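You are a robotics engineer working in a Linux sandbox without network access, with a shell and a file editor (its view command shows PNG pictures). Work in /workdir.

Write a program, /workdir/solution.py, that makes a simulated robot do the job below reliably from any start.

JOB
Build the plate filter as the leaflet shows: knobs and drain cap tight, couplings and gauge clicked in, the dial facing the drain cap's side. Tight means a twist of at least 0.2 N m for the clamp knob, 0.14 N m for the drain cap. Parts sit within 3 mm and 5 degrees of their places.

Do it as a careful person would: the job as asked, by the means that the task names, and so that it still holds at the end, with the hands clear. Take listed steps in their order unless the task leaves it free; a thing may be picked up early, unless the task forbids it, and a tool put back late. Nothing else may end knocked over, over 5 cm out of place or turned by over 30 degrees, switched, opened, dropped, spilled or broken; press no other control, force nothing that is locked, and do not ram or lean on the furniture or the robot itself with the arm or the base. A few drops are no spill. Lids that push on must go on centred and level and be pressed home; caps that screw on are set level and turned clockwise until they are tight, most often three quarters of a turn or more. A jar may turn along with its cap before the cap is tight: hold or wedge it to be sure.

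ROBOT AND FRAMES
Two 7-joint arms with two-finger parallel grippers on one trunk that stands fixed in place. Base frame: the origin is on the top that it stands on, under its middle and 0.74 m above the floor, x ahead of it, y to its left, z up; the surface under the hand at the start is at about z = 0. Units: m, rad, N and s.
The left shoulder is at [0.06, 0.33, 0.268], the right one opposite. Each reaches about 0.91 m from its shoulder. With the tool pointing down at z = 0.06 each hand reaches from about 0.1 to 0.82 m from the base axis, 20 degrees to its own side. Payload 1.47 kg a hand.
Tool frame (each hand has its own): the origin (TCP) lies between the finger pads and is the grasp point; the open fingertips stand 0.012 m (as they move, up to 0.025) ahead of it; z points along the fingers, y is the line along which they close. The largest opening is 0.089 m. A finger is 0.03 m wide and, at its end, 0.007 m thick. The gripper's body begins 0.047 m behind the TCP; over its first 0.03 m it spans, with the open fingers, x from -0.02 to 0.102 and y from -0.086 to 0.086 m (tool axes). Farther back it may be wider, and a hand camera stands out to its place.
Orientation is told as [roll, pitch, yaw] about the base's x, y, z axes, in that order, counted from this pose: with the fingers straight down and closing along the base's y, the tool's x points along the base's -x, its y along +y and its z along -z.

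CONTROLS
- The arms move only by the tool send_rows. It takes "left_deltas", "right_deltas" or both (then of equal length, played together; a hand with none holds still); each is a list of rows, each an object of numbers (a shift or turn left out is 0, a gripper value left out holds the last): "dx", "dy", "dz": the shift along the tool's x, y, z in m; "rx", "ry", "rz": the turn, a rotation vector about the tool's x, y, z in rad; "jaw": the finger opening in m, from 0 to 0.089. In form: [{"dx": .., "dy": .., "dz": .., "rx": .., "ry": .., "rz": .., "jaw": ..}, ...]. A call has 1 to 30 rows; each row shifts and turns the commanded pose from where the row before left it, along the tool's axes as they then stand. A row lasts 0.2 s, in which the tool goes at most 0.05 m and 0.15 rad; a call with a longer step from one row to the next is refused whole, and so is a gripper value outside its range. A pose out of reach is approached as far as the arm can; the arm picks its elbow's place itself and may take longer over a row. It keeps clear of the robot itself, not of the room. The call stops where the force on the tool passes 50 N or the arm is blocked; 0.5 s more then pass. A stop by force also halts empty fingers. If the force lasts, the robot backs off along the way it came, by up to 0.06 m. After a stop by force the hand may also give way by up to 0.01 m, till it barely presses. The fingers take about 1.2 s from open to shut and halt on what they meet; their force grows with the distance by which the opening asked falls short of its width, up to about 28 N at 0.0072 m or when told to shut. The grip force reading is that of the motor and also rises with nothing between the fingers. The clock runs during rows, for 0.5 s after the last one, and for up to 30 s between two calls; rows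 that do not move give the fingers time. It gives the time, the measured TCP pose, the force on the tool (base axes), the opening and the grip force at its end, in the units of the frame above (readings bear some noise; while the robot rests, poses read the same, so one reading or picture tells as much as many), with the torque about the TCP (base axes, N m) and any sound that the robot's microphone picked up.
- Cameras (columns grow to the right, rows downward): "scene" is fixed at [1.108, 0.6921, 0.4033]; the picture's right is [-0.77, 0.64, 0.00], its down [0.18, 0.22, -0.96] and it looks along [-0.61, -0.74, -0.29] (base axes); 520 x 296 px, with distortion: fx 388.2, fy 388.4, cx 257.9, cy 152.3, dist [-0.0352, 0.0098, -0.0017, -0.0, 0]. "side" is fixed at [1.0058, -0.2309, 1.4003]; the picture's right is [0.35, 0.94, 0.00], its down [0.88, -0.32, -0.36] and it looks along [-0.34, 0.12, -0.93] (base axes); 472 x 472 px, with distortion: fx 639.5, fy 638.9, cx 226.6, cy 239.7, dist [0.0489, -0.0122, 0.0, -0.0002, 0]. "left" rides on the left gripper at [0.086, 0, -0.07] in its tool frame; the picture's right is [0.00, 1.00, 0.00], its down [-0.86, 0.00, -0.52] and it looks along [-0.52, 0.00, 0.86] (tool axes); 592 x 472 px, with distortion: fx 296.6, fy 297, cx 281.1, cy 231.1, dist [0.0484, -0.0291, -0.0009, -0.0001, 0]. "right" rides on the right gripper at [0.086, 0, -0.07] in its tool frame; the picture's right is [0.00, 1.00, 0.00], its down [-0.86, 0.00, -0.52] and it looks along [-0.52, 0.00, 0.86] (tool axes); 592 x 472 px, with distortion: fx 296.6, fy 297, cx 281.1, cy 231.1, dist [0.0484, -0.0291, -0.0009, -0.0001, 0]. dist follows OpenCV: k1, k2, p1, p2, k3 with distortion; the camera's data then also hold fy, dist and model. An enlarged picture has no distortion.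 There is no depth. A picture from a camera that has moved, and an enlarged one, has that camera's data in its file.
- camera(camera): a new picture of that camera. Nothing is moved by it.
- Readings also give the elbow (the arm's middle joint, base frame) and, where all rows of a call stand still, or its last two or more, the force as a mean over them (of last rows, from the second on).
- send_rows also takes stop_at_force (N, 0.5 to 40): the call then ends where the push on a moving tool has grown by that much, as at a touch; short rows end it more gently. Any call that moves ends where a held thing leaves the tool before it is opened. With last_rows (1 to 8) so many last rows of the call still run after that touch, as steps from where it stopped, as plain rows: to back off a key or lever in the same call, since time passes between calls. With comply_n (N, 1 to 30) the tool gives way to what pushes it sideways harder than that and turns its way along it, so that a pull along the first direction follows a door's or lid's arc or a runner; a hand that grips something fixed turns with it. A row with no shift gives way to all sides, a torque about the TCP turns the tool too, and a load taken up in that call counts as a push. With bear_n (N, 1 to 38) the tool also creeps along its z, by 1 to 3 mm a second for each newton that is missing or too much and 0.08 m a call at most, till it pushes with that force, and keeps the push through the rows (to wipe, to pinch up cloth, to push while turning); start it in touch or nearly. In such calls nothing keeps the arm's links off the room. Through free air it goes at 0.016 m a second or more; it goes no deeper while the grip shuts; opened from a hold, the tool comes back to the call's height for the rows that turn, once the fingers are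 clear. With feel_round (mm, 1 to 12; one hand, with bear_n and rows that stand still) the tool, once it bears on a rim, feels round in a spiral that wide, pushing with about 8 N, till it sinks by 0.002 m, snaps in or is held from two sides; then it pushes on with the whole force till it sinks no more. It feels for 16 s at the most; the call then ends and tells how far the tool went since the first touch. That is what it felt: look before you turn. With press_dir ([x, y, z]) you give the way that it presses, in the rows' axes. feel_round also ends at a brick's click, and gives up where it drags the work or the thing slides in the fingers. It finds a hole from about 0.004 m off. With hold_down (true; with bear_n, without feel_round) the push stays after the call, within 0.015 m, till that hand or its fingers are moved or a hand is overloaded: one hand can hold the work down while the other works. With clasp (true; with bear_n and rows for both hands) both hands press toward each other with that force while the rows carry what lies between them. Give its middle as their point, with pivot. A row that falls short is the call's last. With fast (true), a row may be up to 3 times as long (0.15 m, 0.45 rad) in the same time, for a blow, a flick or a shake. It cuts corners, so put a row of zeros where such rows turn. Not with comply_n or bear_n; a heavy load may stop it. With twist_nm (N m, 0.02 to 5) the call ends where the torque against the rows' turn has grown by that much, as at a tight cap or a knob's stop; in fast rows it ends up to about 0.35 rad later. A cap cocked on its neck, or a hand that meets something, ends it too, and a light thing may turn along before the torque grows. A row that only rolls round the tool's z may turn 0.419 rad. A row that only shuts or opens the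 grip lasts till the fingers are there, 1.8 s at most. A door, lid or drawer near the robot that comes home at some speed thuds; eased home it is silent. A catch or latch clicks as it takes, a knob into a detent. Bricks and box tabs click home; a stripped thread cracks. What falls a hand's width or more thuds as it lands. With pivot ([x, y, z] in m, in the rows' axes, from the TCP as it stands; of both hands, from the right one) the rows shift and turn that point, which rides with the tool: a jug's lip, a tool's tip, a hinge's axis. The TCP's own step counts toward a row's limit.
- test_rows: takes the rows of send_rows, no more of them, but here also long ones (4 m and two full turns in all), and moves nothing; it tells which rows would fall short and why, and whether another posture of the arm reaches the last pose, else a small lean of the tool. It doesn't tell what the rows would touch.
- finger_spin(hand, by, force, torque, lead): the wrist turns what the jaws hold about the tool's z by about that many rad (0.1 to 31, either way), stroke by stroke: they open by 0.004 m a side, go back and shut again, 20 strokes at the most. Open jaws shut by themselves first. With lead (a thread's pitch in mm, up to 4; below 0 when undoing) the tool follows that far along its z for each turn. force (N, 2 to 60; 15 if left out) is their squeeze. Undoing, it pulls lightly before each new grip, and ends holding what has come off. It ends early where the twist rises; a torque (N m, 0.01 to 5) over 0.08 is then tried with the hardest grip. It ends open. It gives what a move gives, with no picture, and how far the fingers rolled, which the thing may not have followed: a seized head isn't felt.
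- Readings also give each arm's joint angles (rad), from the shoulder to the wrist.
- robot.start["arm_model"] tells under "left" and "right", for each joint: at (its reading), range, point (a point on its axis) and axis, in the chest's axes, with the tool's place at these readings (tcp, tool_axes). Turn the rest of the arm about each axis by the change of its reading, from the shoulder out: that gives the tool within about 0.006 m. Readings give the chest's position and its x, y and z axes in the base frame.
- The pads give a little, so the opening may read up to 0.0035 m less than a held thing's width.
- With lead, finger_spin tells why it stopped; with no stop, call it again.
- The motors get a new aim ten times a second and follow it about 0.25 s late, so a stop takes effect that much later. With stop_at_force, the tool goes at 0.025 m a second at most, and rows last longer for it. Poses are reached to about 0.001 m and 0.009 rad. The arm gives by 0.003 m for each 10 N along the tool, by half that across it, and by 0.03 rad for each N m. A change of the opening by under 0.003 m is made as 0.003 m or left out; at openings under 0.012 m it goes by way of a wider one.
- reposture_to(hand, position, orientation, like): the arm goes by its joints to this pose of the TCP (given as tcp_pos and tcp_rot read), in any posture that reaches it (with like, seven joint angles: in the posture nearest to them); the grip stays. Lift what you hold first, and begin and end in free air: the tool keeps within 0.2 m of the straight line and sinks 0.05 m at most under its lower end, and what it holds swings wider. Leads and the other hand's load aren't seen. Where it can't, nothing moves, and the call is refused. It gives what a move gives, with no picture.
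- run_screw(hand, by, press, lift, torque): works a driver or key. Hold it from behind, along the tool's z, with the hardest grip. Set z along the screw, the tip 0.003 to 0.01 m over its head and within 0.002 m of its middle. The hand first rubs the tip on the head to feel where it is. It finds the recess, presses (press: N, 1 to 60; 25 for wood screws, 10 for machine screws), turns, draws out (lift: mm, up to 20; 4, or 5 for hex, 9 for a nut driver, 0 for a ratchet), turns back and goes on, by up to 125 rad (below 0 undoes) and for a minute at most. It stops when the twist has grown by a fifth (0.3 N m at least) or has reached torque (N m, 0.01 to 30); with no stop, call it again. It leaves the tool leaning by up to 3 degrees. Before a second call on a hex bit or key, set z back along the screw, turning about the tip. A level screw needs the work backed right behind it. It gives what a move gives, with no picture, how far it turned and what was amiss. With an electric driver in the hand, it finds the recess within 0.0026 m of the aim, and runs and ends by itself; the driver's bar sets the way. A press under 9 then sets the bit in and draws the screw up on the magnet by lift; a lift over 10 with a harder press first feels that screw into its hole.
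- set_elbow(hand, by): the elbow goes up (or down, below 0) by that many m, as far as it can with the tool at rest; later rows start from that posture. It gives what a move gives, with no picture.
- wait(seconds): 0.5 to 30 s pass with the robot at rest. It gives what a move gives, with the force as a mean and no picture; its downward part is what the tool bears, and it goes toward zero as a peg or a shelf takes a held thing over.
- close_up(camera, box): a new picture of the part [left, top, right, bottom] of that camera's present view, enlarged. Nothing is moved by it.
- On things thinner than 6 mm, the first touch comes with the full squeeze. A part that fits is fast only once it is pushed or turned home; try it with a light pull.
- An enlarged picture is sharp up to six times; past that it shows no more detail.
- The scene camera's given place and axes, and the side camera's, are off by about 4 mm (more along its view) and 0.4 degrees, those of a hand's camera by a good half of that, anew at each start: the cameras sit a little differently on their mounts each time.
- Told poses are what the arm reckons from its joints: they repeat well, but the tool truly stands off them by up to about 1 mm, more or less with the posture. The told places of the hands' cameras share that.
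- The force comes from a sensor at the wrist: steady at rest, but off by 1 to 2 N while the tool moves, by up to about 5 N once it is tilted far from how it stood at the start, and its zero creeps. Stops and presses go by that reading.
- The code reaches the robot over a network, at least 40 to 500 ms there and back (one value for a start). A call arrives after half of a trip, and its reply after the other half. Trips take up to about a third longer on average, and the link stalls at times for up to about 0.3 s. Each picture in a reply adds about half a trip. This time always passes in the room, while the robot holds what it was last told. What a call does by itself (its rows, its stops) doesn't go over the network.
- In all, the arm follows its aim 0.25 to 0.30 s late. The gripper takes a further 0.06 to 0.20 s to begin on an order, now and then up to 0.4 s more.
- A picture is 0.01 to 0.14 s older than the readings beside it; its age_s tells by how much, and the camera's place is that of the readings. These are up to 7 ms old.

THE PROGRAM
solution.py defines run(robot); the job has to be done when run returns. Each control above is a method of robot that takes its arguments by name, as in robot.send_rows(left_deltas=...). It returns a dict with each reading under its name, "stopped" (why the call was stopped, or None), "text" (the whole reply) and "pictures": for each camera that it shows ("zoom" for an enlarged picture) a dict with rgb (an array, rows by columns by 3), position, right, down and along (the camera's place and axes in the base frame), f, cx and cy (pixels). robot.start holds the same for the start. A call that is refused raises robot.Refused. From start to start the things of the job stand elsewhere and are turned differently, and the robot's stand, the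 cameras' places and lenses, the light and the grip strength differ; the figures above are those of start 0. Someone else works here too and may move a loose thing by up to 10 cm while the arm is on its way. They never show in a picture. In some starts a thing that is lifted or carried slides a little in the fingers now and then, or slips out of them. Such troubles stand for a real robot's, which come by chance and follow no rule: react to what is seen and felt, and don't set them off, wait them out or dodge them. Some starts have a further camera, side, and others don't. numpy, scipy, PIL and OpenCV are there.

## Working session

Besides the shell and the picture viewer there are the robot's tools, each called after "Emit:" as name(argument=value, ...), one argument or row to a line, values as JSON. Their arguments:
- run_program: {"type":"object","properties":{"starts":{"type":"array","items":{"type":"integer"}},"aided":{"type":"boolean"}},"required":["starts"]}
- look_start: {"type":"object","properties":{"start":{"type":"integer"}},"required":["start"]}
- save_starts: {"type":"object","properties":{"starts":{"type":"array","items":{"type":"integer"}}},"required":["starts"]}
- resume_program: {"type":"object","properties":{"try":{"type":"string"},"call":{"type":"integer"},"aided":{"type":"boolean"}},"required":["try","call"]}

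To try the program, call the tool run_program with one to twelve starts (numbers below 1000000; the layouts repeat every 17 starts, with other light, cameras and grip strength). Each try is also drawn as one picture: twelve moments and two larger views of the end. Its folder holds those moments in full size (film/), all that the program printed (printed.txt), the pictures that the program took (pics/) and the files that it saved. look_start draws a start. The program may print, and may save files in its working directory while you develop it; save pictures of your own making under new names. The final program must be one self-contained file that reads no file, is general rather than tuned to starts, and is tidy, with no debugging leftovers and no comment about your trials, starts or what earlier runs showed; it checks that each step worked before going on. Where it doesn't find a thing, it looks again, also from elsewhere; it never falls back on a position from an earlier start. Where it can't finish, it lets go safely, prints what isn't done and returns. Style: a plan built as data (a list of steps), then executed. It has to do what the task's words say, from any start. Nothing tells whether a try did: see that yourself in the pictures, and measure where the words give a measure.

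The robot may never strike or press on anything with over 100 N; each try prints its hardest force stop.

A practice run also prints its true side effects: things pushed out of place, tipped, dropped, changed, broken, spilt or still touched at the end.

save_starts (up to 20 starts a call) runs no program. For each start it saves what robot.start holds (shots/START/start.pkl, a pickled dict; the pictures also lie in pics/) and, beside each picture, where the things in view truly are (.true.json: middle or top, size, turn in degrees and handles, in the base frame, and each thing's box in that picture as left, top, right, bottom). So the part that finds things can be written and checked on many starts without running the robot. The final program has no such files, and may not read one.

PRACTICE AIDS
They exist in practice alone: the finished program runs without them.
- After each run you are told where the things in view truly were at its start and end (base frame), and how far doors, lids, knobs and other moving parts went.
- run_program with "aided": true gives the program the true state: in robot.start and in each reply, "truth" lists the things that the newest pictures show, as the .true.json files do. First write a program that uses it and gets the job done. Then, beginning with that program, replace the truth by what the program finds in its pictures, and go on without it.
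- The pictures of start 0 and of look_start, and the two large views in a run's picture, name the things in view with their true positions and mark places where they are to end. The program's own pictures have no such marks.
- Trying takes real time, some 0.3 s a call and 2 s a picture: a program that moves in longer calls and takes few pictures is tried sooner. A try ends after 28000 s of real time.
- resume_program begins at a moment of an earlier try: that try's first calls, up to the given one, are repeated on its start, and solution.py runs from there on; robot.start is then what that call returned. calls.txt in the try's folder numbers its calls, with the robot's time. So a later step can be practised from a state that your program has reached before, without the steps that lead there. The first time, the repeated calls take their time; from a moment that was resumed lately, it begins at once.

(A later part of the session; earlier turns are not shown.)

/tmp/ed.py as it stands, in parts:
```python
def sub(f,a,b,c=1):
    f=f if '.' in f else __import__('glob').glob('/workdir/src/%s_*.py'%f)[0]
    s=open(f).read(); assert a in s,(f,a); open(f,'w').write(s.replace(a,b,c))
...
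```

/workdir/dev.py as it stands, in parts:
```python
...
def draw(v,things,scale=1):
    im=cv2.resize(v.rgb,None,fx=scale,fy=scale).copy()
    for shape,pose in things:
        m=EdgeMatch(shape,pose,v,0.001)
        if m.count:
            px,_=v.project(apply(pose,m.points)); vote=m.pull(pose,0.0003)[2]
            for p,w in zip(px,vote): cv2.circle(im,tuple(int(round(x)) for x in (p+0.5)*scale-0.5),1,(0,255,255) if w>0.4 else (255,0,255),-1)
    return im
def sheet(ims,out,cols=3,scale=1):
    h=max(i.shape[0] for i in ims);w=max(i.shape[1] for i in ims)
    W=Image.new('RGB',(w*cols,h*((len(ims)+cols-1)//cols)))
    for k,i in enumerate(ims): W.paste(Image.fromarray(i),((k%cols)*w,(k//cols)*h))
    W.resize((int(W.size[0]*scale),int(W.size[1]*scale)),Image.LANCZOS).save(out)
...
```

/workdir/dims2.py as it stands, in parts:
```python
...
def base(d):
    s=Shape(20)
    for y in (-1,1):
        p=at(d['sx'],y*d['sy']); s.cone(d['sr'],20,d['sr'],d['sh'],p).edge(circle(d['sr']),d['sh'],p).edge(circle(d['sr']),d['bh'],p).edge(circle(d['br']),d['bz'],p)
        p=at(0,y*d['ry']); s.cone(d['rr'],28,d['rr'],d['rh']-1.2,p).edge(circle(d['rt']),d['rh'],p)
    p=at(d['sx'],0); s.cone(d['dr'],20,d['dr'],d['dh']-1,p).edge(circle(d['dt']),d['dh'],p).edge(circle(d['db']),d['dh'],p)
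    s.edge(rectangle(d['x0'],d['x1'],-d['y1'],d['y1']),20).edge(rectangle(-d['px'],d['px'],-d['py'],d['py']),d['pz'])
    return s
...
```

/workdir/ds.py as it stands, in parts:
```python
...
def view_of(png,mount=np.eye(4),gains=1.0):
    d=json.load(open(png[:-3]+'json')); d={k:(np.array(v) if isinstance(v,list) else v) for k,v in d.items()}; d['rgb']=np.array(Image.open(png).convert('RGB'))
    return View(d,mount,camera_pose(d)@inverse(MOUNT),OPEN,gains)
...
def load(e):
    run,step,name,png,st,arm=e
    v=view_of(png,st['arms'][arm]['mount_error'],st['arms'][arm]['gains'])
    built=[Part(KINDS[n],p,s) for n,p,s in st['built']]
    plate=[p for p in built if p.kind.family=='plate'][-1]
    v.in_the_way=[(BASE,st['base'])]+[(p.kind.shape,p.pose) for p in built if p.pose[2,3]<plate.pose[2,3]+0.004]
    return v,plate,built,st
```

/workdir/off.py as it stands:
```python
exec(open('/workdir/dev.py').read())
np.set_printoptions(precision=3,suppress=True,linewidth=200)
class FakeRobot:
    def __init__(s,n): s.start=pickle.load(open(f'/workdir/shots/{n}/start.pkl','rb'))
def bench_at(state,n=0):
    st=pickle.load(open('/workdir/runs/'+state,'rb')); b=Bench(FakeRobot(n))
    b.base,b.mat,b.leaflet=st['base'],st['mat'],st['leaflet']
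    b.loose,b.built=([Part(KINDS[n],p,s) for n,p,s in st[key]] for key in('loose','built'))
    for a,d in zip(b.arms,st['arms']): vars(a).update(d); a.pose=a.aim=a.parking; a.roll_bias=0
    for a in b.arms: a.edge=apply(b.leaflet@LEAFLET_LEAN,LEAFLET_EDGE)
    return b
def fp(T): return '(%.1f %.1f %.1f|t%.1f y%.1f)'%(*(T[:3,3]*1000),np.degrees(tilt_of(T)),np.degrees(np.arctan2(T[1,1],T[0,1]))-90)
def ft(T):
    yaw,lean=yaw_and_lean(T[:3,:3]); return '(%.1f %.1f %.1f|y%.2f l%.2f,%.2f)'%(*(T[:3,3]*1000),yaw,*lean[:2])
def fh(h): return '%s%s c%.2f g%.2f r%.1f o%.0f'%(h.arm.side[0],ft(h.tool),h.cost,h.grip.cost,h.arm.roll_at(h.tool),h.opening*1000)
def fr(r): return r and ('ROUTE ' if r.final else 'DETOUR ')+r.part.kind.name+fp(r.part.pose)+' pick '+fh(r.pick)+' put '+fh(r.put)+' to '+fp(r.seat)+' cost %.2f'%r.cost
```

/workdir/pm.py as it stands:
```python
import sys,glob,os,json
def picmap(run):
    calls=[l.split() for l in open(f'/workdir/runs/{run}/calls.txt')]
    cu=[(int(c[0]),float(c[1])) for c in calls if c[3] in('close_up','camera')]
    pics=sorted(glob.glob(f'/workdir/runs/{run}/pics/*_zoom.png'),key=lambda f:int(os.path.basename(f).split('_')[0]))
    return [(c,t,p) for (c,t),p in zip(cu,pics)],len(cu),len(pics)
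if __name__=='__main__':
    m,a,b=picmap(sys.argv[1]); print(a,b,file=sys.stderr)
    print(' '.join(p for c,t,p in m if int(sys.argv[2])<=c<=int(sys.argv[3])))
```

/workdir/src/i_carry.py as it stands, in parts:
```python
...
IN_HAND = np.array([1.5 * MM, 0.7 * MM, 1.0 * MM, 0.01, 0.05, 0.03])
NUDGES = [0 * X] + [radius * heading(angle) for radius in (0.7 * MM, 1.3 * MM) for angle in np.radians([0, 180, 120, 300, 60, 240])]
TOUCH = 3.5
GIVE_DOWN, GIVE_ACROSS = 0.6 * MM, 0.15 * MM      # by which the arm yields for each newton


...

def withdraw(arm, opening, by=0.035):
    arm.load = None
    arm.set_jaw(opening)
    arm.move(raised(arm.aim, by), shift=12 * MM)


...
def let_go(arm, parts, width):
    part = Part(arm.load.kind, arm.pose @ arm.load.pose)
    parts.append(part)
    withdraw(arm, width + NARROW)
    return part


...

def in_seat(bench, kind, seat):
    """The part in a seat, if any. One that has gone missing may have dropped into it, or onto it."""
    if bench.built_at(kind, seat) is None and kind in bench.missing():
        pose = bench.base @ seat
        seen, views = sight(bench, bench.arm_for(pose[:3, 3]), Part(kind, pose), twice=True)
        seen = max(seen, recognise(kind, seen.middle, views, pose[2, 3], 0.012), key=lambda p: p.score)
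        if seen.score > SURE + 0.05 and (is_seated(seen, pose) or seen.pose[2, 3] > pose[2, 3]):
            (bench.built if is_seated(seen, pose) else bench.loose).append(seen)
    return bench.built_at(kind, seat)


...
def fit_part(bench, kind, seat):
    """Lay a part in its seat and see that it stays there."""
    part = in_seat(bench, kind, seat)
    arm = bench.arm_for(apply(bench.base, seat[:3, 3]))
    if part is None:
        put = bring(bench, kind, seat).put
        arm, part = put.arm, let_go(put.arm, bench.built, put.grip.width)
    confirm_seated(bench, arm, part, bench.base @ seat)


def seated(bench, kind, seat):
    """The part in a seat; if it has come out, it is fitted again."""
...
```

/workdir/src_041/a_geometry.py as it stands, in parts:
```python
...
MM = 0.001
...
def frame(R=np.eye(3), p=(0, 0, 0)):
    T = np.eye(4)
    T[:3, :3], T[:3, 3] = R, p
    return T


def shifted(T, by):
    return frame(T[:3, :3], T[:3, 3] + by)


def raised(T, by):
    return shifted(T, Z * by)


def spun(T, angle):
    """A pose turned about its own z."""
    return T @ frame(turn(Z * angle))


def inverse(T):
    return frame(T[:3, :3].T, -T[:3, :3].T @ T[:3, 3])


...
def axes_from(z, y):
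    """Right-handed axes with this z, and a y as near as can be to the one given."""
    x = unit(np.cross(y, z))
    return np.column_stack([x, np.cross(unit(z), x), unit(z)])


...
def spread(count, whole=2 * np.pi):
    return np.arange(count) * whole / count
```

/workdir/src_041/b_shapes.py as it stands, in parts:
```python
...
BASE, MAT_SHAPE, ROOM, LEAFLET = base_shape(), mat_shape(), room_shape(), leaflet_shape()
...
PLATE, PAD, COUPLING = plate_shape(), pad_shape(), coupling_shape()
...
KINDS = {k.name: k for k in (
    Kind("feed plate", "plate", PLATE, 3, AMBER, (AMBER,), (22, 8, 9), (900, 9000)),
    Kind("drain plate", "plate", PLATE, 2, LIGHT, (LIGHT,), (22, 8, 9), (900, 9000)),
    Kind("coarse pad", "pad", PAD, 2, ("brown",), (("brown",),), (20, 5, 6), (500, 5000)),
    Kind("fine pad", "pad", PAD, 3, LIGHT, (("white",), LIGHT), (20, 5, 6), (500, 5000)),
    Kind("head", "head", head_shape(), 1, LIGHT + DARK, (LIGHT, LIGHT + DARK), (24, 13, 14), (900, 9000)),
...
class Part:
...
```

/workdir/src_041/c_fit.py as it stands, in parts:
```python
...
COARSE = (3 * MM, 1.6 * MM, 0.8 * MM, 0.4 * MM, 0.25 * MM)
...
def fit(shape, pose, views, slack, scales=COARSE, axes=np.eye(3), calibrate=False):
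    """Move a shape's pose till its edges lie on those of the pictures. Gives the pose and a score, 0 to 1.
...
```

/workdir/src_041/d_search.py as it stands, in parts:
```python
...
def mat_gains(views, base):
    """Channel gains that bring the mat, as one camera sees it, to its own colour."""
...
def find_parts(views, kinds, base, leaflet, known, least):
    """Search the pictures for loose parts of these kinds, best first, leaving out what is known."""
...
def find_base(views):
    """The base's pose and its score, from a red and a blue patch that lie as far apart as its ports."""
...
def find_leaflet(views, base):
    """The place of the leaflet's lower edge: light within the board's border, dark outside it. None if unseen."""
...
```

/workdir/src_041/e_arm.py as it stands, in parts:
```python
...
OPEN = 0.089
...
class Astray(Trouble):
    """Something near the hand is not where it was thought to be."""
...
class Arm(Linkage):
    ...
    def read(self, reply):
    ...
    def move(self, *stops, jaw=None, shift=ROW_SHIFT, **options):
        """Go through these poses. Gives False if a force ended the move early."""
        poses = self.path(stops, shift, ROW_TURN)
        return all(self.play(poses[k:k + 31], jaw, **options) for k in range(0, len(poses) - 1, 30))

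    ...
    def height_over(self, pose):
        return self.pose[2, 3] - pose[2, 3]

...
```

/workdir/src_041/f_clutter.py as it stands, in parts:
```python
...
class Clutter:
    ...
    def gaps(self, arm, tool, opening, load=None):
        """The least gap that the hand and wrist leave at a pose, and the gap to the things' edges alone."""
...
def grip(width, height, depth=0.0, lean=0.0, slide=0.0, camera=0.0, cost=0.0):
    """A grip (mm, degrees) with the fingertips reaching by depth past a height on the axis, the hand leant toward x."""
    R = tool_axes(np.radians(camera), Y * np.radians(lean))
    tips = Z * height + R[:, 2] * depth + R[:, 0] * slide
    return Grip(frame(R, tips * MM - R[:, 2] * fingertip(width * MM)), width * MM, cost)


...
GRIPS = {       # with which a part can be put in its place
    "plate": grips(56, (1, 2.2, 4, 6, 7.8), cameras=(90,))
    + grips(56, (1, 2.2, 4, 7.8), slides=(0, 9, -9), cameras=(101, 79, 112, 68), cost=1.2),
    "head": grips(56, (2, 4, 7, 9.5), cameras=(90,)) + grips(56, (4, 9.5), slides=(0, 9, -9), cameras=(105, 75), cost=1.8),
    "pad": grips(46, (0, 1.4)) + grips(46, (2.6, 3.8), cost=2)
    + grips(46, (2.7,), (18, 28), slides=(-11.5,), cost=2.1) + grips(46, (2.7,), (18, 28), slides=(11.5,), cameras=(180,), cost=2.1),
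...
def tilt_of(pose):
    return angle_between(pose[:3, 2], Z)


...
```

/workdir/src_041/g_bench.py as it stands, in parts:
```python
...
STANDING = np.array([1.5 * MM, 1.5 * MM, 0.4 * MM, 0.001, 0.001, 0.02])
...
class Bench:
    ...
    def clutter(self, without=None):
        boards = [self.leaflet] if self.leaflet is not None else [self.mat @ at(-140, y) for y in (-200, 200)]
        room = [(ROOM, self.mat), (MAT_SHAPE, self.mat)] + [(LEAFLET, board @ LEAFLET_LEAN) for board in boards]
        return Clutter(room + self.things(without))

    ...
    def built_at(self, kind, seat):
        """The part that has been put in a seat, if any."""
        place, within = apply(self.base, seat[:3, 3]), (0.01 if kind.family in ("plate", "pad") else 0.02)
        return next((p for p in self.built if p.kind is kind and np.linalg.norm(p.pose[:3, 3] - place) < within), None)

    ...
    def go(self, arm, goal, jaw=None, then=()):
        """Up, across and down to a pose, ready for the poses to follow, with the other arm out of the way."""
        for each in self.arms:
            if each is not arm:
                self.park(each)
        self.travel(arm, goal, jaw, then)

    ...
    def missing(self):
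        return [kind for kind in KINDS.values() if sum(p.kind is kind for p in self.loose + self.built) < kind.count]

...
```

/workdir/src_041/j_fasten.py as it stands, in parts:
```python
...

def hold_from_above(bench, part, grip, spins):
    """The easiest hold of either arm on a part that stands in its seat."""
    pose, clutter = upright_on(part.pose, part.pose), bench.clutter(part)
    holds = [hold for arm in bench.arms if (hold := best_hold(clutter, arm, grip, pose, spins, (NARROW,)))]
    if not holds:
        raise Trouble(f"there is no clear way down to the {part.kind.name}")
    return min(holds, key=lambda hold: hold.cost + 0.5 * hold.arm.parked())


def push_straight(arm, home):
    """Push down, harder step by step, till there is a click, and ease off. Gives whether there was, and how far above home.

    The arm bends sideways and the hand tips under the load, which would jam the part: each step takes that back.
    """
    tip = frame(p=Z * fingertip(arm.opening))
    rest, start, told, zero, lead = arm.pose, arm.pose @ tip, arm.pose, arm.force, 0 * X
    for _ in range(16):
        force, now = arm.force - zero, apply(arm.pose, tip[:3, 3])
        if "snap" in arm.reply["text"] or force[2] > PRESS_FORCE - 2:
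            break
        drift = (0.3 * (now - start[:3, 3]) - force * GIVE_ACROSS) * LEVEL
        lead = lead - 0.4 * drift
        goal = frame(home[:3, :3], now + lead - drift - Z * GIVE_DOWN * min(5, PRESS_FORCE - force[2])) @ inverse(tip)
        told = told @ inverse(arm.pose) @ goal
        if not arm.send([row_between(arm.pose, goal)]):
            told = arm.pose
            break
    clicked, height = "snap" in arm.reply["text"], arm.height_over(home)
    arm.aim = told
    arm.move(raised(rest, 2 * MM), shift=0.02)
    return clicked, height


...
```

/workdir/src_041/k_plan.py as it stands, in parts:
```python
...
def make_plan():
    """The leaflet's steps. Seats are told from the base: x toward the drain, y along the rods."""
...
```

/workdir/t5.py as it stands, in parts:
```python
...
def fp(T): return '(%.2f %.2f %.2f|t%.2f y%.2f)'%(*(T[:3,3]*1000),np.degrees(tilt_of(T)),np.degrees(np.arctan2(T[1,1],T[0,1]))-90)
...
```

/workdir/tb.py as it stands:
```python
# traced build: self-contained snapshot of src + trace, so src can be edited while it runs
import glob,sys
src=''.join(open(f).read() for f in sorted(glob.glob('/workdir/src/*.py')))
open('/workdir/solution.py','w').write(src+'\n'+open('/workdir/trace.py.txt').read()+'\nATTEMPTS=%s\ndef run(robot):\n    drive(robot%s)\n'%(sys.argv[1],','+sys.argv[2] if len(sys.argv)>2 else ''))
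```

View /workdir/v/b.png

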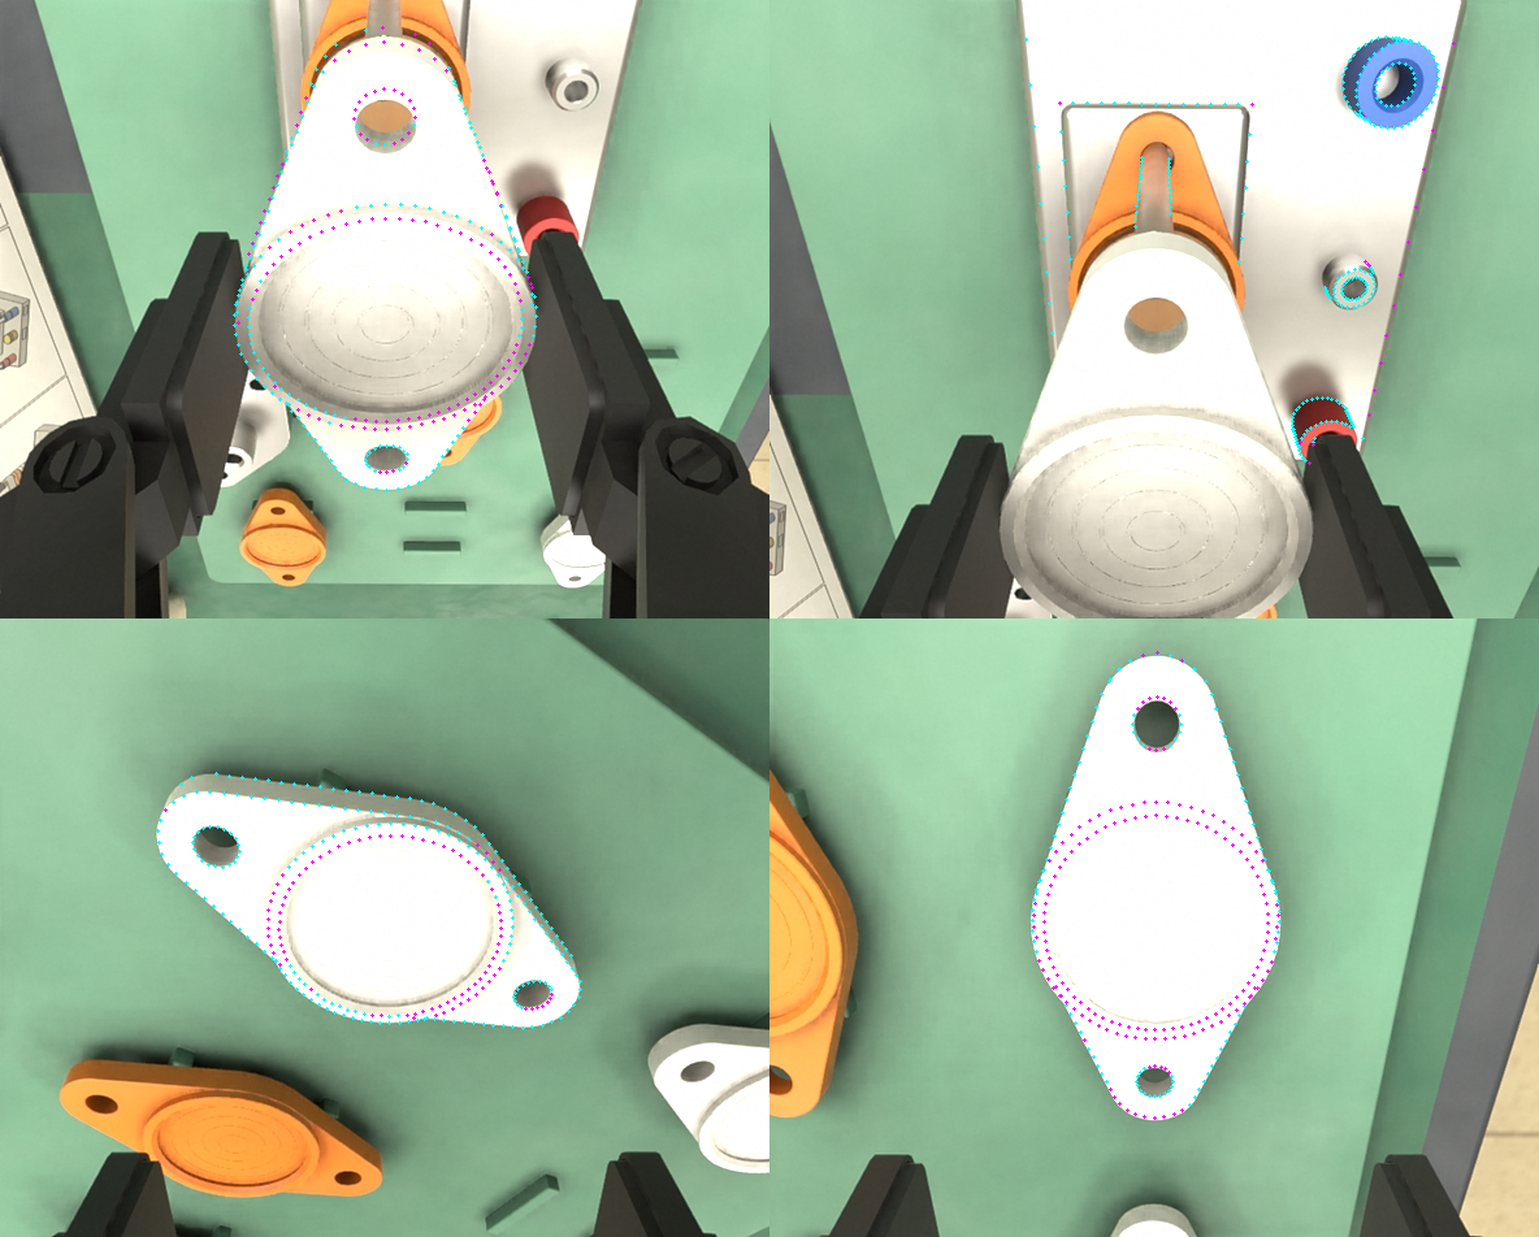

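```bash
cd /workdir && python - <<'E'
s=open('t5.py').read().split('ims=[]')[0]
s+='''
ims=[]
for a in(265,306,346):
    v=view_of(P%a,mount); v.opening=0.056
    g=GRIPS['plate'][0]; guess=v.tool@inverse(g.tool); R=[]
    for dz in(-4,-2,0,2):
      for dy in(-3,-1.5,0,1.5):
        pose,sc=fit(PLATE,shifted(guess,np.array([0,dy,dz])*MM),[v],IN_HAND*2,COARSE[1:],axes_from(guess[:3,2],v.tool[:3,1])); R.append((sc,dz,dy,pose))
    R.sort(key=lambda r:-r[0]); print(a,'guess',fp(guess))
    for r in R[:3]: print('   %.2f'%r[0],r[1:3],fp(r[3]))
    ims.append(draw(v,[(PLATE,R[0][3])]))
sheet(ims[:2],'v/b.png',2,1.3)
'''
open('t6.py','w').write(s)
E
python t6.py; for r in runs/03[67]* runs/040*; do awk -v r=$r '/=== STEP/{s=$6} /check_load/ && s<=11 && s%2==1 {printf "%s ",$5} END{print r}' $r/dbg.txt; done; grep -h "mount" runs/040*/dbg.txt | cut -c16-80 | head -24
```

```text
0.7597215350663936 (500.58 -79.86 7.17|t0.06 y0.11) [ 1.383  1.908 -3.87 ] [-0.368  0.132 -0.083]
0.5793161371773529 (501.28 -79.01 7.98|t0.32 y0.08) [0.079 1.859 3.516] [ 0.073 -0.014 -0.388]
265 guess (501.71 -79.50 139.88|t0.31 y0.01)
   0.67 (2, -3) (501.79 -80.56 141.11|t0.22 y0.36)
   0.67 (2, -1.5) (501.79 -80.54 141.12|t0.22 y0.36)
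   0.67 (0, -3) (501.79 -80.59 141.07|t0.25 y0.36)
306 guess (501.28 -80.37 138.19|t0.06 y-0.58)
   0.66 (2, -3) (501.37 -81.45 139.42|t0.18 y-0.14)
   0.66 (2, -1.5) (501.38 -81.44 139.42|t0.19 y-0.14)
   0.66 (0, -3) (501.37 -81.48 139.39|t0.17 y-0.14)
346 guess (501.05 -79.08 138.40|t0.21 y-0.51)
   0.69 (2, -3) (501.16 -80.22 139.63|t0.10 y0.01)
   0.68 (2, -1.5) (501.16 -80.21 139.63|t0.10 y0.00)
   0.68 (0, -3) (501.16 -80.24 139.60|t0.08 y0.00)
0.75 0.74 0.75 0.75 0.77 0.70 runs/036_start0
0.75 0.70 0.68 0.69 0.73 0.74 0.70 0.74 0.65 runs/036_start10
0.79 0.77 0.78 0.76 0.78 0.77 runs/036_start11
0.79 0.78 runs/036_start12
0.74 0.74 0.73 0.73 0.73 0.66 runs/036_start13
0.76 0.78 0.80 0.79 0.77 0.76 0.79 0.77 0.76 runs/036_start14
0.76 0.76 0.77 0.75 0.77 0.80 runs/036_start15
0.79 0.79 0.81 0.80 0.80 0.80 runs/036_start16
0.73 0.73 0.72 0.75 0.74 0.64 runs/036_start4
0.79 0.77 0.78 0.78 0.78 0.73 runs/036_start5
0.80 0.79 0.80 0.79 0.79 0.80 runs/036_start7
0.81 0.77 0.77 0.78 0.79 0.80 runs/036_start8
0.74 0.72 0.73 0.71 0.74 0.76 runs/037_start18
0.80 0.78 0.78 0.78 0.79 0.78 runs/037_start19
0.75 0.76 0.75 0.76 0.76 0.81 runs/037_start20
0.79 0.82 0.79 0.80 0.79 0.73 runs/037_start23
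0.78 0.77 0.79 0.77 0.79 0.77 runs/037_start24
0.79 0.78 0.79 0.79 0.79 0.78 runs/037_start26
0.79 0.77 0.78 0.80 0.78 0.79 runs/037_start27
0.76 0.74 0.76 0.75 0.76 0.77 runs/037_start28
0.80 0.81 0.80 0.77 0.80 0.78 runs/037_start29
0.78 0.76 0.78 0.75 0.78 0.71 runs/037_start30
0.76 0.76 0.76 0.75 0.77 0.79 runs/037_start31
0.76 0.78 0.77 0.79 0.76 0.77 runs/037_start33
0.78 0.78 0.78 0.77 0.78 0.68 runs/040_start102
0.80 0.79 0.81 0.80 0.80 0.77 runs/040_start104
0.80 0.81 0.78 0.79 0.79 0.77 runs/040_start105
0.79 0.80 0.79 0.78 0.81 0.73 runs/040_start106
0.79 0.77 0.78 0.77 0.79 0.73 runs/040_start107
0.77 0.78 0.76 0.76 0.78 0.74 0.72 runs/040_start110
0.79 0.79 0.78 0.79 0.78 0.76 runs/040_start112
0.78 0.81 0.80 0.81 0.74 0.80 runs/040_start114
0.77 0.76 0.77 0.77 0.76 0.72 runs/040_start115
0.75 0.72 0.75 0.73 0.76 0.77 runs/040_start116
0.79 0.79 0.78 0.80 0.78 0.79 runs/040_start117
0.76 0.76 0.77 0.78 0.77 0.77 0.80 runs/040_start118
 mount [-1.9 -1.2 -1.8] [0.09 0.28 0.1 ] [1.2418 1.1417 1.1261]
 mount [-0.7  1.8  1.6] [-0.06 -0.24  0.3 ] [1.2841 1.1983 1.1682
 send14 {'twist_nm': 0.36} l(499.9 -122.0 162.0|y-1.811 l0.001,-0
 send14 {'twist_nm': 0.46} l(500.5 -37.8 162.0|y-0.207 l-0.001,-0
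 send14 {'twist_nm': 0.32} l(499.8 -121.9 162.4|y0.233 l-0.002,-0
 send12 {'twist_nm': 0.24} r(571.3 -79.8 61.5|y0.077 l-0.022,0.21
 send12 {'twist_nm': 0.22} r(570.2 -77.4 61.6|y0.575 l-0.111,0.17
 mount [-0.9  1.9 -1.3] [-0.04  0.08  0.  ] [1.2021 1.1328 1.1574
 mount [ 1.9 -0.6 -0. ] [-0.05 -0.01  0.24] [1.3951 1.3551 1.4045
 send14 {'twist_nm': 0.39} l(448.7 -21.8 162.1|y-1.595 l0.002,-0.
 send14 {'twist_nm': 0.27} l(449.9 61.4 162.2|y0.109 l-0.000,-0.0
 send14 {'twist_nm': 0.35} l(449.1 -22.4 161.6|y0.414 l-0.001,-0.
 send14 {'twist_nm': 0.27} l(520.1 15.7 61.8|y-0.634 l0.122,0.166
 send14 {'twist_nm': 0.25} l(520.4 21.7 60.8|y0.421 l-0.087,0.194
 mount [-1.9 -2.1  2. ] [-0.34  0.2   0.06] [1.314  1.25   1.3021
 mount [1.3 2.6 2.1] [-0.22  0.09  0.04] [1.3951 1.3063 1.3587]
 send14 {'twist_nm': 0.36} l(498.7 -20.8 161.6|y-1.243 l0.003,-0.
 send14 {'twist_nm': 0.28} l(499.9 62.1 161.9|y0.337 l-0.003,0.00
 send14 {'twist_nm': 0.45} l(498.7 -22.1 161.5|y0.112 l0.001,-0.0
 send14 {'twist_nm': 0.26} l(569.9 16.5 59.7|y-0.592 l0.115,0.171
 send14 {'twist_nm': 0.29} l(570.4 22.1 59.9|y0.435 l-0.091,0.195
 mount [-0.7 -1.2 -0.6] [ 0.1   0.11 -0.05] [1.2283 1.16   1.2255
 mount [ 1.7 -0.8  3.7] [0.16 0.03 0.31] [1.378  1.3063 1.3736]
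 send14 {'twist_nm': 0.36} r(497.9 -121.1 161.5|y-0.248 l-0.003,0
```

View /workdir/v/b.png

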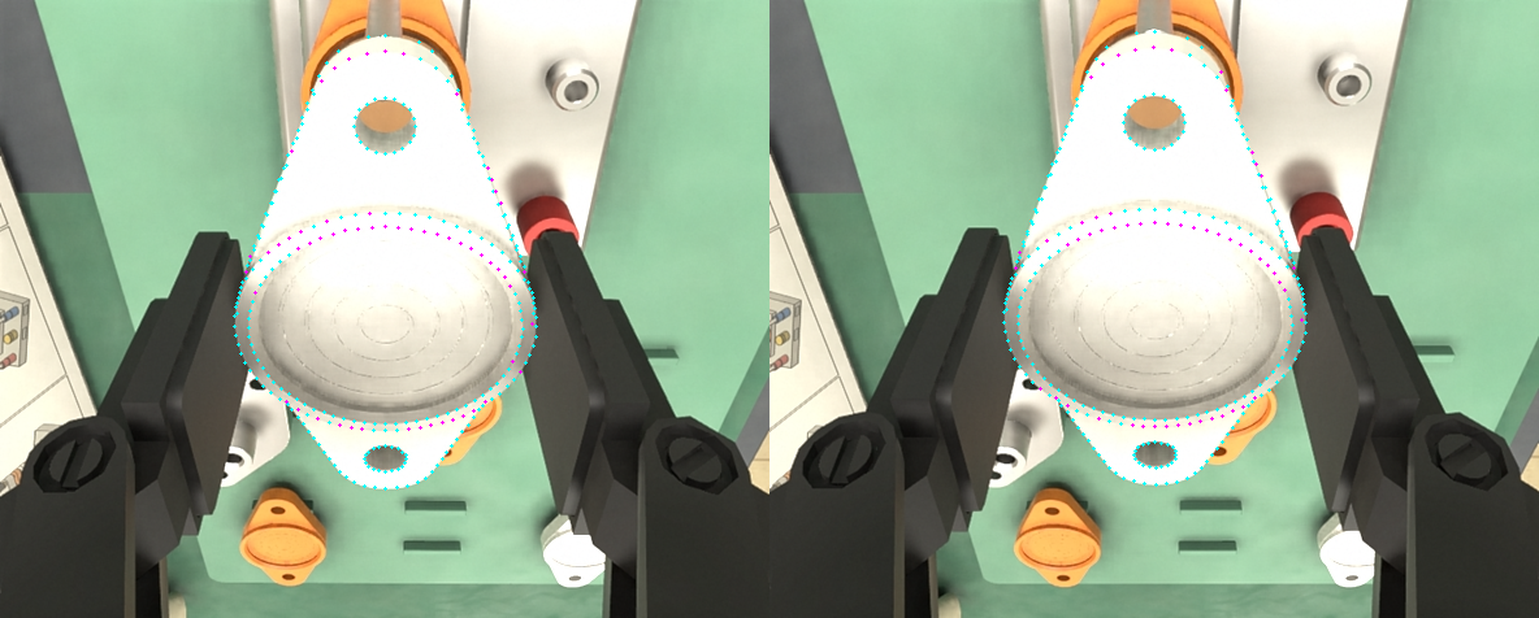

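```bash
cd /workdir && python - <<'E'
from ed import *
s=open('src/j_fasten.py').read()
a=s.index('def hold_from_above'); b=s.index('def push_straight')
fn=s[a:b]
open('src/j_fasten.py','w').write(s[:a]+s[b:])
sub('i','def withdraw(arm, opening, by=0.035):', fn+'def withdraw(arm, opening, by=0.035):')
sub('i','''def in_seat(bench, kind, seat):
    """The part in a seat, if any. One that has gone missing may have dropped into it, or onto it."""
    if bench.built_at(kind, seat) is None and kind in bench.missing():
''','''def feels_bare(bench, kind, seat):
    """Whether a plate lacks its pad. Where both are of one colour the eye can't tell, so the fingertips feel for it."""
    plates = [p for p in bench.built if p.kind.family == "plate"]
    if kind.family != "pad" or not set(kind.colours) & set(plates[-1].kind.colours):
        return False
    pose = bench.base @ seat
    hold = hold_from_above(bench, bench.built_at(kind, seat) or Part(kind, pose), FEELER, spread(12))
    arm, top = hold.arm, frame(hold.tool[:3, :3], pose[:3, 3] + Z * FEELER.tool[2, 3])
    bench.go(arm, raised(top, 0.02), 0.0, [top])
    arm.move(raised(top, -5 * MM), shift=3 * MM, stop_at_force=TOUCH)
    depth = -arm.height_over(top)
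    withdraw(arm, 0.0)
    return depth > 3 * MM


def in_seat(bench, kind, seat):
    """The part in a seat, if any. One that has gone missing may have dropped into it, or onto it."""
    if bench.built_at(kind, seat) is None and kind in bench.missing() and not feels_bare(bench, kind, seat):
''')
sub('i','''        arm, part = put.arm, let_go(put.arm, bench.built, put.grip.width)
''','''        arm, part = put.arm, let_go(put.arm, bench.built, put.grip.width)
        if feels_bare(bench, kind, seat):
            bench.built.remove(part)
            raise Astray(f"the {kind.name} is not in its plate")
''')
sub('i','TOUCH = 3.5\n','TOUCH = 3.5\nFEELER = grip(0, 6)      # the shut fingertips on top of a pad\n')
s=open('trace.py.txt').read()
s=s.replace("_wrap(None,'push_straight'","_wrap(None,'feels_bare',lambda r,t,b,k,s:k.family=='pad' and P('BARE',r,'seat z %.1f'%((b.base@s)[2,3]*1000)))\n_wrap(None,'push_straight'")
open('trace.py.txt','w').write(s)
E
cat > t7.py <<'E'
exec(open('/workdir/off.py').read())
for run in ('040_start102','040_start104','040_start105','040_start106','040_start110','040_start112'):
  for k in(3,9):
    b=bench_at(f'{run}/step{k:02d}.pkl'); pad=b.built[-1]; t=time.time()
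    h=hold_from_above(b,pad,FEELER,spread(12)); print(run,k,pad.kind.name,fp(pad.pose),fh(h),'%.1f'%(time.time()-t),[round(b.clutter(pad).gaps(h.arm,raised(h.tool,z*MM),0)[0]*1000,1) for z in(-6,0,20)])
E
python t7.py
```

```text
040_start102 3 coarse pad (499.6 -79.0 45.7|t1.8 y84.9) r(499.6 -79.0 76.2|y1.48 l-0.00,-0.00) c0.23 g0.00 r-0.8 o7 0.0 [np.float64(-0.2), np.float64(3.3), np.float64(12.0)]
040_start102 9 fine pad (500.8 -81.0 87.7|t1.9 y-29.5) r(500.8 -81.0 118.2|y-0.51 l-0.00,-0.00) c0.09 g0.00 r1.1 o7 0.0 [np.float64(-0.1), np.float64(3.4), np.float64(16.9)]
040_start104 3 coarse pad (449.3 18.6 45.7|t0.3 y-20.9) l(449.3 18.6 76.2|y-1.41 l-0.00,-0.00) c0.25 g0.00 r0.6 o7 0.0 [np.float64(-0.2), np.float64(3.3), np.float64(11.8)]
040_start104 9 fine pad (448.8 18.0 87.7|t0.1 y-14.7) l(448.8 18.0 118.2|y-0.26 l-0.00,-0.00) c0.09 g0.00 r-0.5 o7 0.0 [np.float64(-0.1), np.float64(3.4), np.float64(16.9)]
040_start105 3 coarse pad (499.0 18.8 45.7|t0.1 y-10.0) l(499.0 18.8 76.2|y-1.75 l-0.00,-0.00) c0.28 g0.00 r1.0 o7 0.0 [np.float64(-0.2), np.float64(3.3), np.float64(11.5)]
040_start105 9 fine pad (499.1 19.2 87.7|t2.0 y0.1) l(499.1 19.2 118.2|y0.00 l-0.00,-0.00) c0.09 g0.00 r-0.7 o7 0.0 [np.float64(-0.1), np.float64(3.4), np.float64(21.7)]
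040_start106 3 coarse pad (499.1 -81.4 45.7|t0.2 y-21.4) r(499.1 -81.4 76.2|y1.72 l-0.00,-0.00) c0.26 g0.00 r-1.1 o7 0.0 [np.float64(-0.2), np.float64(3.4), np.float64(11.6)]
040_start106 9 fine pad (499.7 -80.8 87.7|t0.2 y-94.0) r(499.7 -80.8 118.2|y-1.12 l-0.00,-0.00) c0.09 g0.00 r1.8 o7 0.0 [np.float64(-0.2), np.float64(3.3), np.float64(19.6)]
040_start110 3 coarse pad (500.3 18.2 45.7|t0.2 y-94.3) l(500.3 18.2 76.2|y-1.65 l-0.00,-0.00) c0.26 g0.00 r0.9 o7 0.0 [np.float64(-0.1), np.float64(3.4), np.float64(11.7)]
040_start110 9 fine pad (500.5 20.2 87.7|t2.5 y75.3) l(500.5 20.2 118.2|y1.31 l-0.00,-0.00) c0.09 g0.00 r-2.0 o7 0.0 [np.float64(-0.1), np.float64(3.4), np.float64(21.7)]
040_start112 3 coarse pad (500.3 -81.7 45.7|t0.1 y-20.1) r(500.3 -81.7 76.2|y1.74 l-0.00,-0.00) c0.27 g0.00 r-1.1 o7 0.0 [np.float64(-0.1), np.float64(3.4), np.float64(11.6)]
040_start112 9 fine pad (500.0 -81.1 87.7|t0.9 y-29.7) r(500.0 -81.1 118.2|y-0.52 l-0.00,-0.00) c0.09 g0.00 r1.2 o7 0.0 [np.float64(-0.1), np.float64(3.4), np.float64(16.9)]
```

```bash
cd /workdir && sed -i "s/^    b.base,b.mat,b.leaflet=st\['base'\],st\['mat'\],st\['leaflet'\]$/&; b.lost=st.get('lost',[])/" trace.py.txt && grep -n "b.lost" trace.py.txt && cat > mk.py <<'E'
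exec(open('/workdir/ds.py').read())
def fp(T): return '(%.2f %.2f %.2f|t%.2f y%.2f)'%(*(T[:3,3]*1000),np.degrees(tilt_of(T)),np.degrees(np.arctan2(T[1,1],T[0,1]))-90)
def survey_of(run):
    m=picmap(run)[0]; F=[json.load(open(p[:-3]+'json'))['f'] for c,t,p in m]
    pair=lambda k: m[k+1][0]==m[k][0]+1
    base,s=find_base([view_of(p) for c,t,p in m[:3]]); base=frame(axes_from(Z,base[:3,1]),(*base[:2,3],0.008))
    k=3; arms=[]; scans=[]
    for arm in range(2):
        cal=[]
        while not pair(k): cal.append(m[k][2]); k+=1
        views=[view_of(p) for p in cal]; tr=[]
        for spin, shift in ((0, 0), (-0.012, 0), (0.012, 0), (0, 2.5 * MM), (0, -2.5 * MM)):
            for view in views: view.camera = view.told
            b, score = fit(BASE, shifted(spun(base, spin), X * shift), views, STANDING, COARSE, calibrate=True)
            tr.append((score,b,inverse(views[0].told)@views[0].camera))
        score,b,mount=max(tr,key=lambda t:t[0]); base=frame(axes_from(Z,b[:3,1]),(*b[:2,3],0.008)); gains=mat_gains(views,base)
        arms.append(dict(mount_error=mount,gains=gains,jaw=OPEN)); print(len(cal),score,fp(base))
        while pair(k): scans+=[view_of(m[j][2],mount,gains) for j in(k,k+1)]; k+=2
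    leaflet=find_leaflet(scans,base)
    for v in scans: v.in_the_way=[(BASE,base)]
    parts=find_parts(scans,list(KINDS.values()),base,leaflet,[],0.42)
    for p in parts: print(p.kind.name,'%.2f'%p.score,fp(p.pose))
    return base,leaflet,arms,parts
if __name__=='__main__':
    base,leaflet,arms,parts=survey_of('041_start1004')
    pickle.dump((base,leaflet,arms,[(p.kind.name,p.pose,p.score) for p in parts]),open('s1004.pkl','wb'))
E
python mk.py; python - <<'E'
import json
from pm import picmap
for c,t,p in picmap('041_start1004')[0]:
    if 505<c<565: d=json.load(open(p[:-3]+'json')); print(c,d['position'],d['along'])
E
```

```text
102:    b.base,b.mat,b.leaflet=st['base'],st['mat'],st['leaflet']; b.lost=st.get('lost',[])
6 0.7579501466088591 (499.81 -29.74 8.00|t0.00 y0.01)
6 0.7974238218807105 (499.68 -29.82 8.00|t0.00 y0.03)
fine pad 0.93 (564.50 200.24 17.40|t2.36 y0.81)
feed plate 0.90 (534.53 -365.02 15.91|t0.95 y0.05)
feed plate 0.86 (534.54 -220.02 15.02|t0.73 y-0.05)
fine pad 0.85 (644.93 120.40 15.08|t1.07 y2.64)
coarse pad 0.85 (564.58 120.58 15.18|t1.18 y0.88)
drain plate 0.82 (634.62 -364.83 15.08|t0.63 y0.16)
fine pad 0.80 (644.38 200.15 17.37|t2.23 y1.15)
drain plate 0.78 (634.91 -219.87 14.12|t1.18 y0.21)
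feed plate 0.76 (433.99 -364.84 14.76|t1.81 y-0.17)
head 0.73 (427.58 -237.28 14.39|t11.62 y61.39)
gauge 0.73 (408.56 277.36 17.70|t89.70 y44.46)
coarse pad 0.72 (644.76 280.14 16.72|t3.14 y-9.37)
drain cap 0.66 (574.34 305.67 10.67|t10.38 y5.23)
knob 0.64 (626.65 28.36 7.68|t0.65 y-3.60)
knob 0.60 (435.82 151.29 17.05|t75.10 y-250.81)
red coupling 0.60 (389.29 -50.69 17.69|t92.14 y-28.36)
blue coupling 0.54 (384.53 147.65 20.43|t91.97 y-260.26)
508 [0.5189, 0.1751, 0.2742] [0.0322, -0.745, -0.6664]
509 [0.5189, 0.1752, 0.2742] [0.0322, -0.745, -0.6664]
520 [0.5226, -0.3128, 0.1546] [-0.6487, -0.3741, -0.6627]
524 [0.4348, -0.3061, 0.1791] [-0.0022, -0.5176, -0.8556]
533 [0.4988, 0.0576, 0.2342] [-0.001, -0.518, -0.8553]
534 [0.4988, 0.0575, 0.2342] [-0.001, -0.518, -0.8553]
537 [0.4991, 0.0567, 0.2337] [0.0088, -0.5231, -0.8522]
540 [0.4988, 0.0567, 0.2341] [0.0036, -0.5178, -0.8555]
543 [0.498, 0.056, 0.2348] [0.0034, -0.5179, -0.8554]
549 [0.4993, 0.0268, 0.2577] [0.0033, -0.5178, -0.8555]
557 [0.5514, 0.018, 0.201] [0.5036, 0.5535, -0.6635]
561 [0.6623, 0.0649, 0.1779] [-0.1563, 0.497, -0.8536]
```

```bash
cd /workdir && cat > t8.py <<'E'
exec(open('/workdir/ds.py').read())
base,leaflet,arms,parts=pickle.load(open('s1004.pkl','rb'))
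def keep(n,p):
    if n=='fine pad': return abs(p[1,3]-0.12)<0.01
    if n=='feed plate': return p[0,3]<0.45
    return n not in('drain plate','coarse pad')
loose=[x for x in parts if keep(*x[:2])]
built=[(s.part,base@s.seat,0.8) for s in make_plan()[1:8]]
for a in arms: a['jaw']=OPEN
arms[0]['jaw']=0.057
pickle.dump(dict(calls=482,base=base,mat=base,leaflet=leaflet,loose=loose,built=built,arms=arms,lost=[np.array([0.51,0.03,0.13])]),open('runs/041_start1004/step08.pkl','wb'))
print([x[0] for x in loose],[x[0] for x in built])
E
python t8.py && python tb.py 6 'range(8,12),"041_start1004/step08.pkl"'
```

```text
['fine pad', 'feed plate', 'head', 'gauge', 'drain cap', 'knob', 'knob', 'red coupling', 'blue coupling'] ['feed plate', 'coarse pad', 'drain plate', 'coarse pad', 'feed plate', 'fine pad', 'drain plate']
```

Emit:
resume_program(
  try="041_start1004",
  call=482,
  aided=true,
)

```text
start 1004: the program ran to its end; ended at 984 s after 302 calls; force stops 0; side effects: none; picture: runs/042_start1004/film.png
truly, at the start (base frame, m): feed plate middle [0.535, -0.22, 0.021], turned 90.0 degrees; coarse pad middle [0.645, 0.28, 0.019], turned 90.0 degrees; drain plate middle [0.635, -0.365, 0.021], turned 90.0 degrees; coarse pad middle [0.565, 0.12, 0.019], turned 90.0 degrees; feed plate middle [0.435, -0.365, 0.021], turned 90.0 degrees; fine pad middle [0.645, 0.12, 0.019], turned 90.0 degrees; drain plate middle [0.635, -0.22, 0.021], turned 90.0 degrees; fine pad middle [0.565, 0.2, 0.019], turned 90.0 degrees; feed plate middle [0.535, -0.365, 0.021], turned 90.0 degrees; fine pad middle [0.645, 0.2, 0.019], turned 90.0 degrees; filter head middle [0.428, -0.234, 0.029], turned 151.0 degrees; clamp knob middle [0.627, 0.028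, 0.023], turned 26.0 degrees; clamp knob middle [0.435, 0.165, 0.02], turned -38.0 degrees; inlet coupling middle [0.412, -0.063, 0.018], turned -119.0 degrees; outlet coupling middle [0.381, 0.172, 0.018], turned -171.0 degrees; drain cap middle [0.573, 0.304, 0.017], turned -39.0 degrees
truly, at the end (base frame, m): feed plate middle [0.501, -0.03, 0.071], turned 90.0 degrees; coarse pad middle [0.501, -0.03, 0.063], turned 7.0 degrees; drain plate middle [0.5, -0.03, 0.057], turned 90.0 degrees; coarse pad middle [0.501, -0.03, 0.049], turned 0.0 degrees; feed plate middle [0.5, -0.03, 0.099], turned 90.0 degrees; fine pad middle [0.501, -0.03, 0.09], turned 15.0 degrees; drain plate middle [0.5, -0.03, 0.085], turned 90.0 degrees; fine pad middle [0.501, -0.03, 0.076], turned -116.0 degrees; feed plate middle [0.5, -0.031, 0.043], turned 90.0 degrees; fine pad middle [0.5, -0.03, 0.104], turned 163.0 degrees; filter head middle [0.499, -0.03, 0.122], turned 90.0 degrees; clamp knob middle [0.627, 0.028, 0.023], turned 26.0 degrees; clamp knob middle [0.435, 0.165, 0.02], turned -38.0 degrees; inlet coupling middle [0.412, -0.063, 0.018], turned -119.0 degrees; outlet coupling middle [0.381, 0.172, 0.018], turned -171.0 degrees; drain cap middle [0.573, 0.304, 0.017], turned -39.0 degrees
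DONE
```

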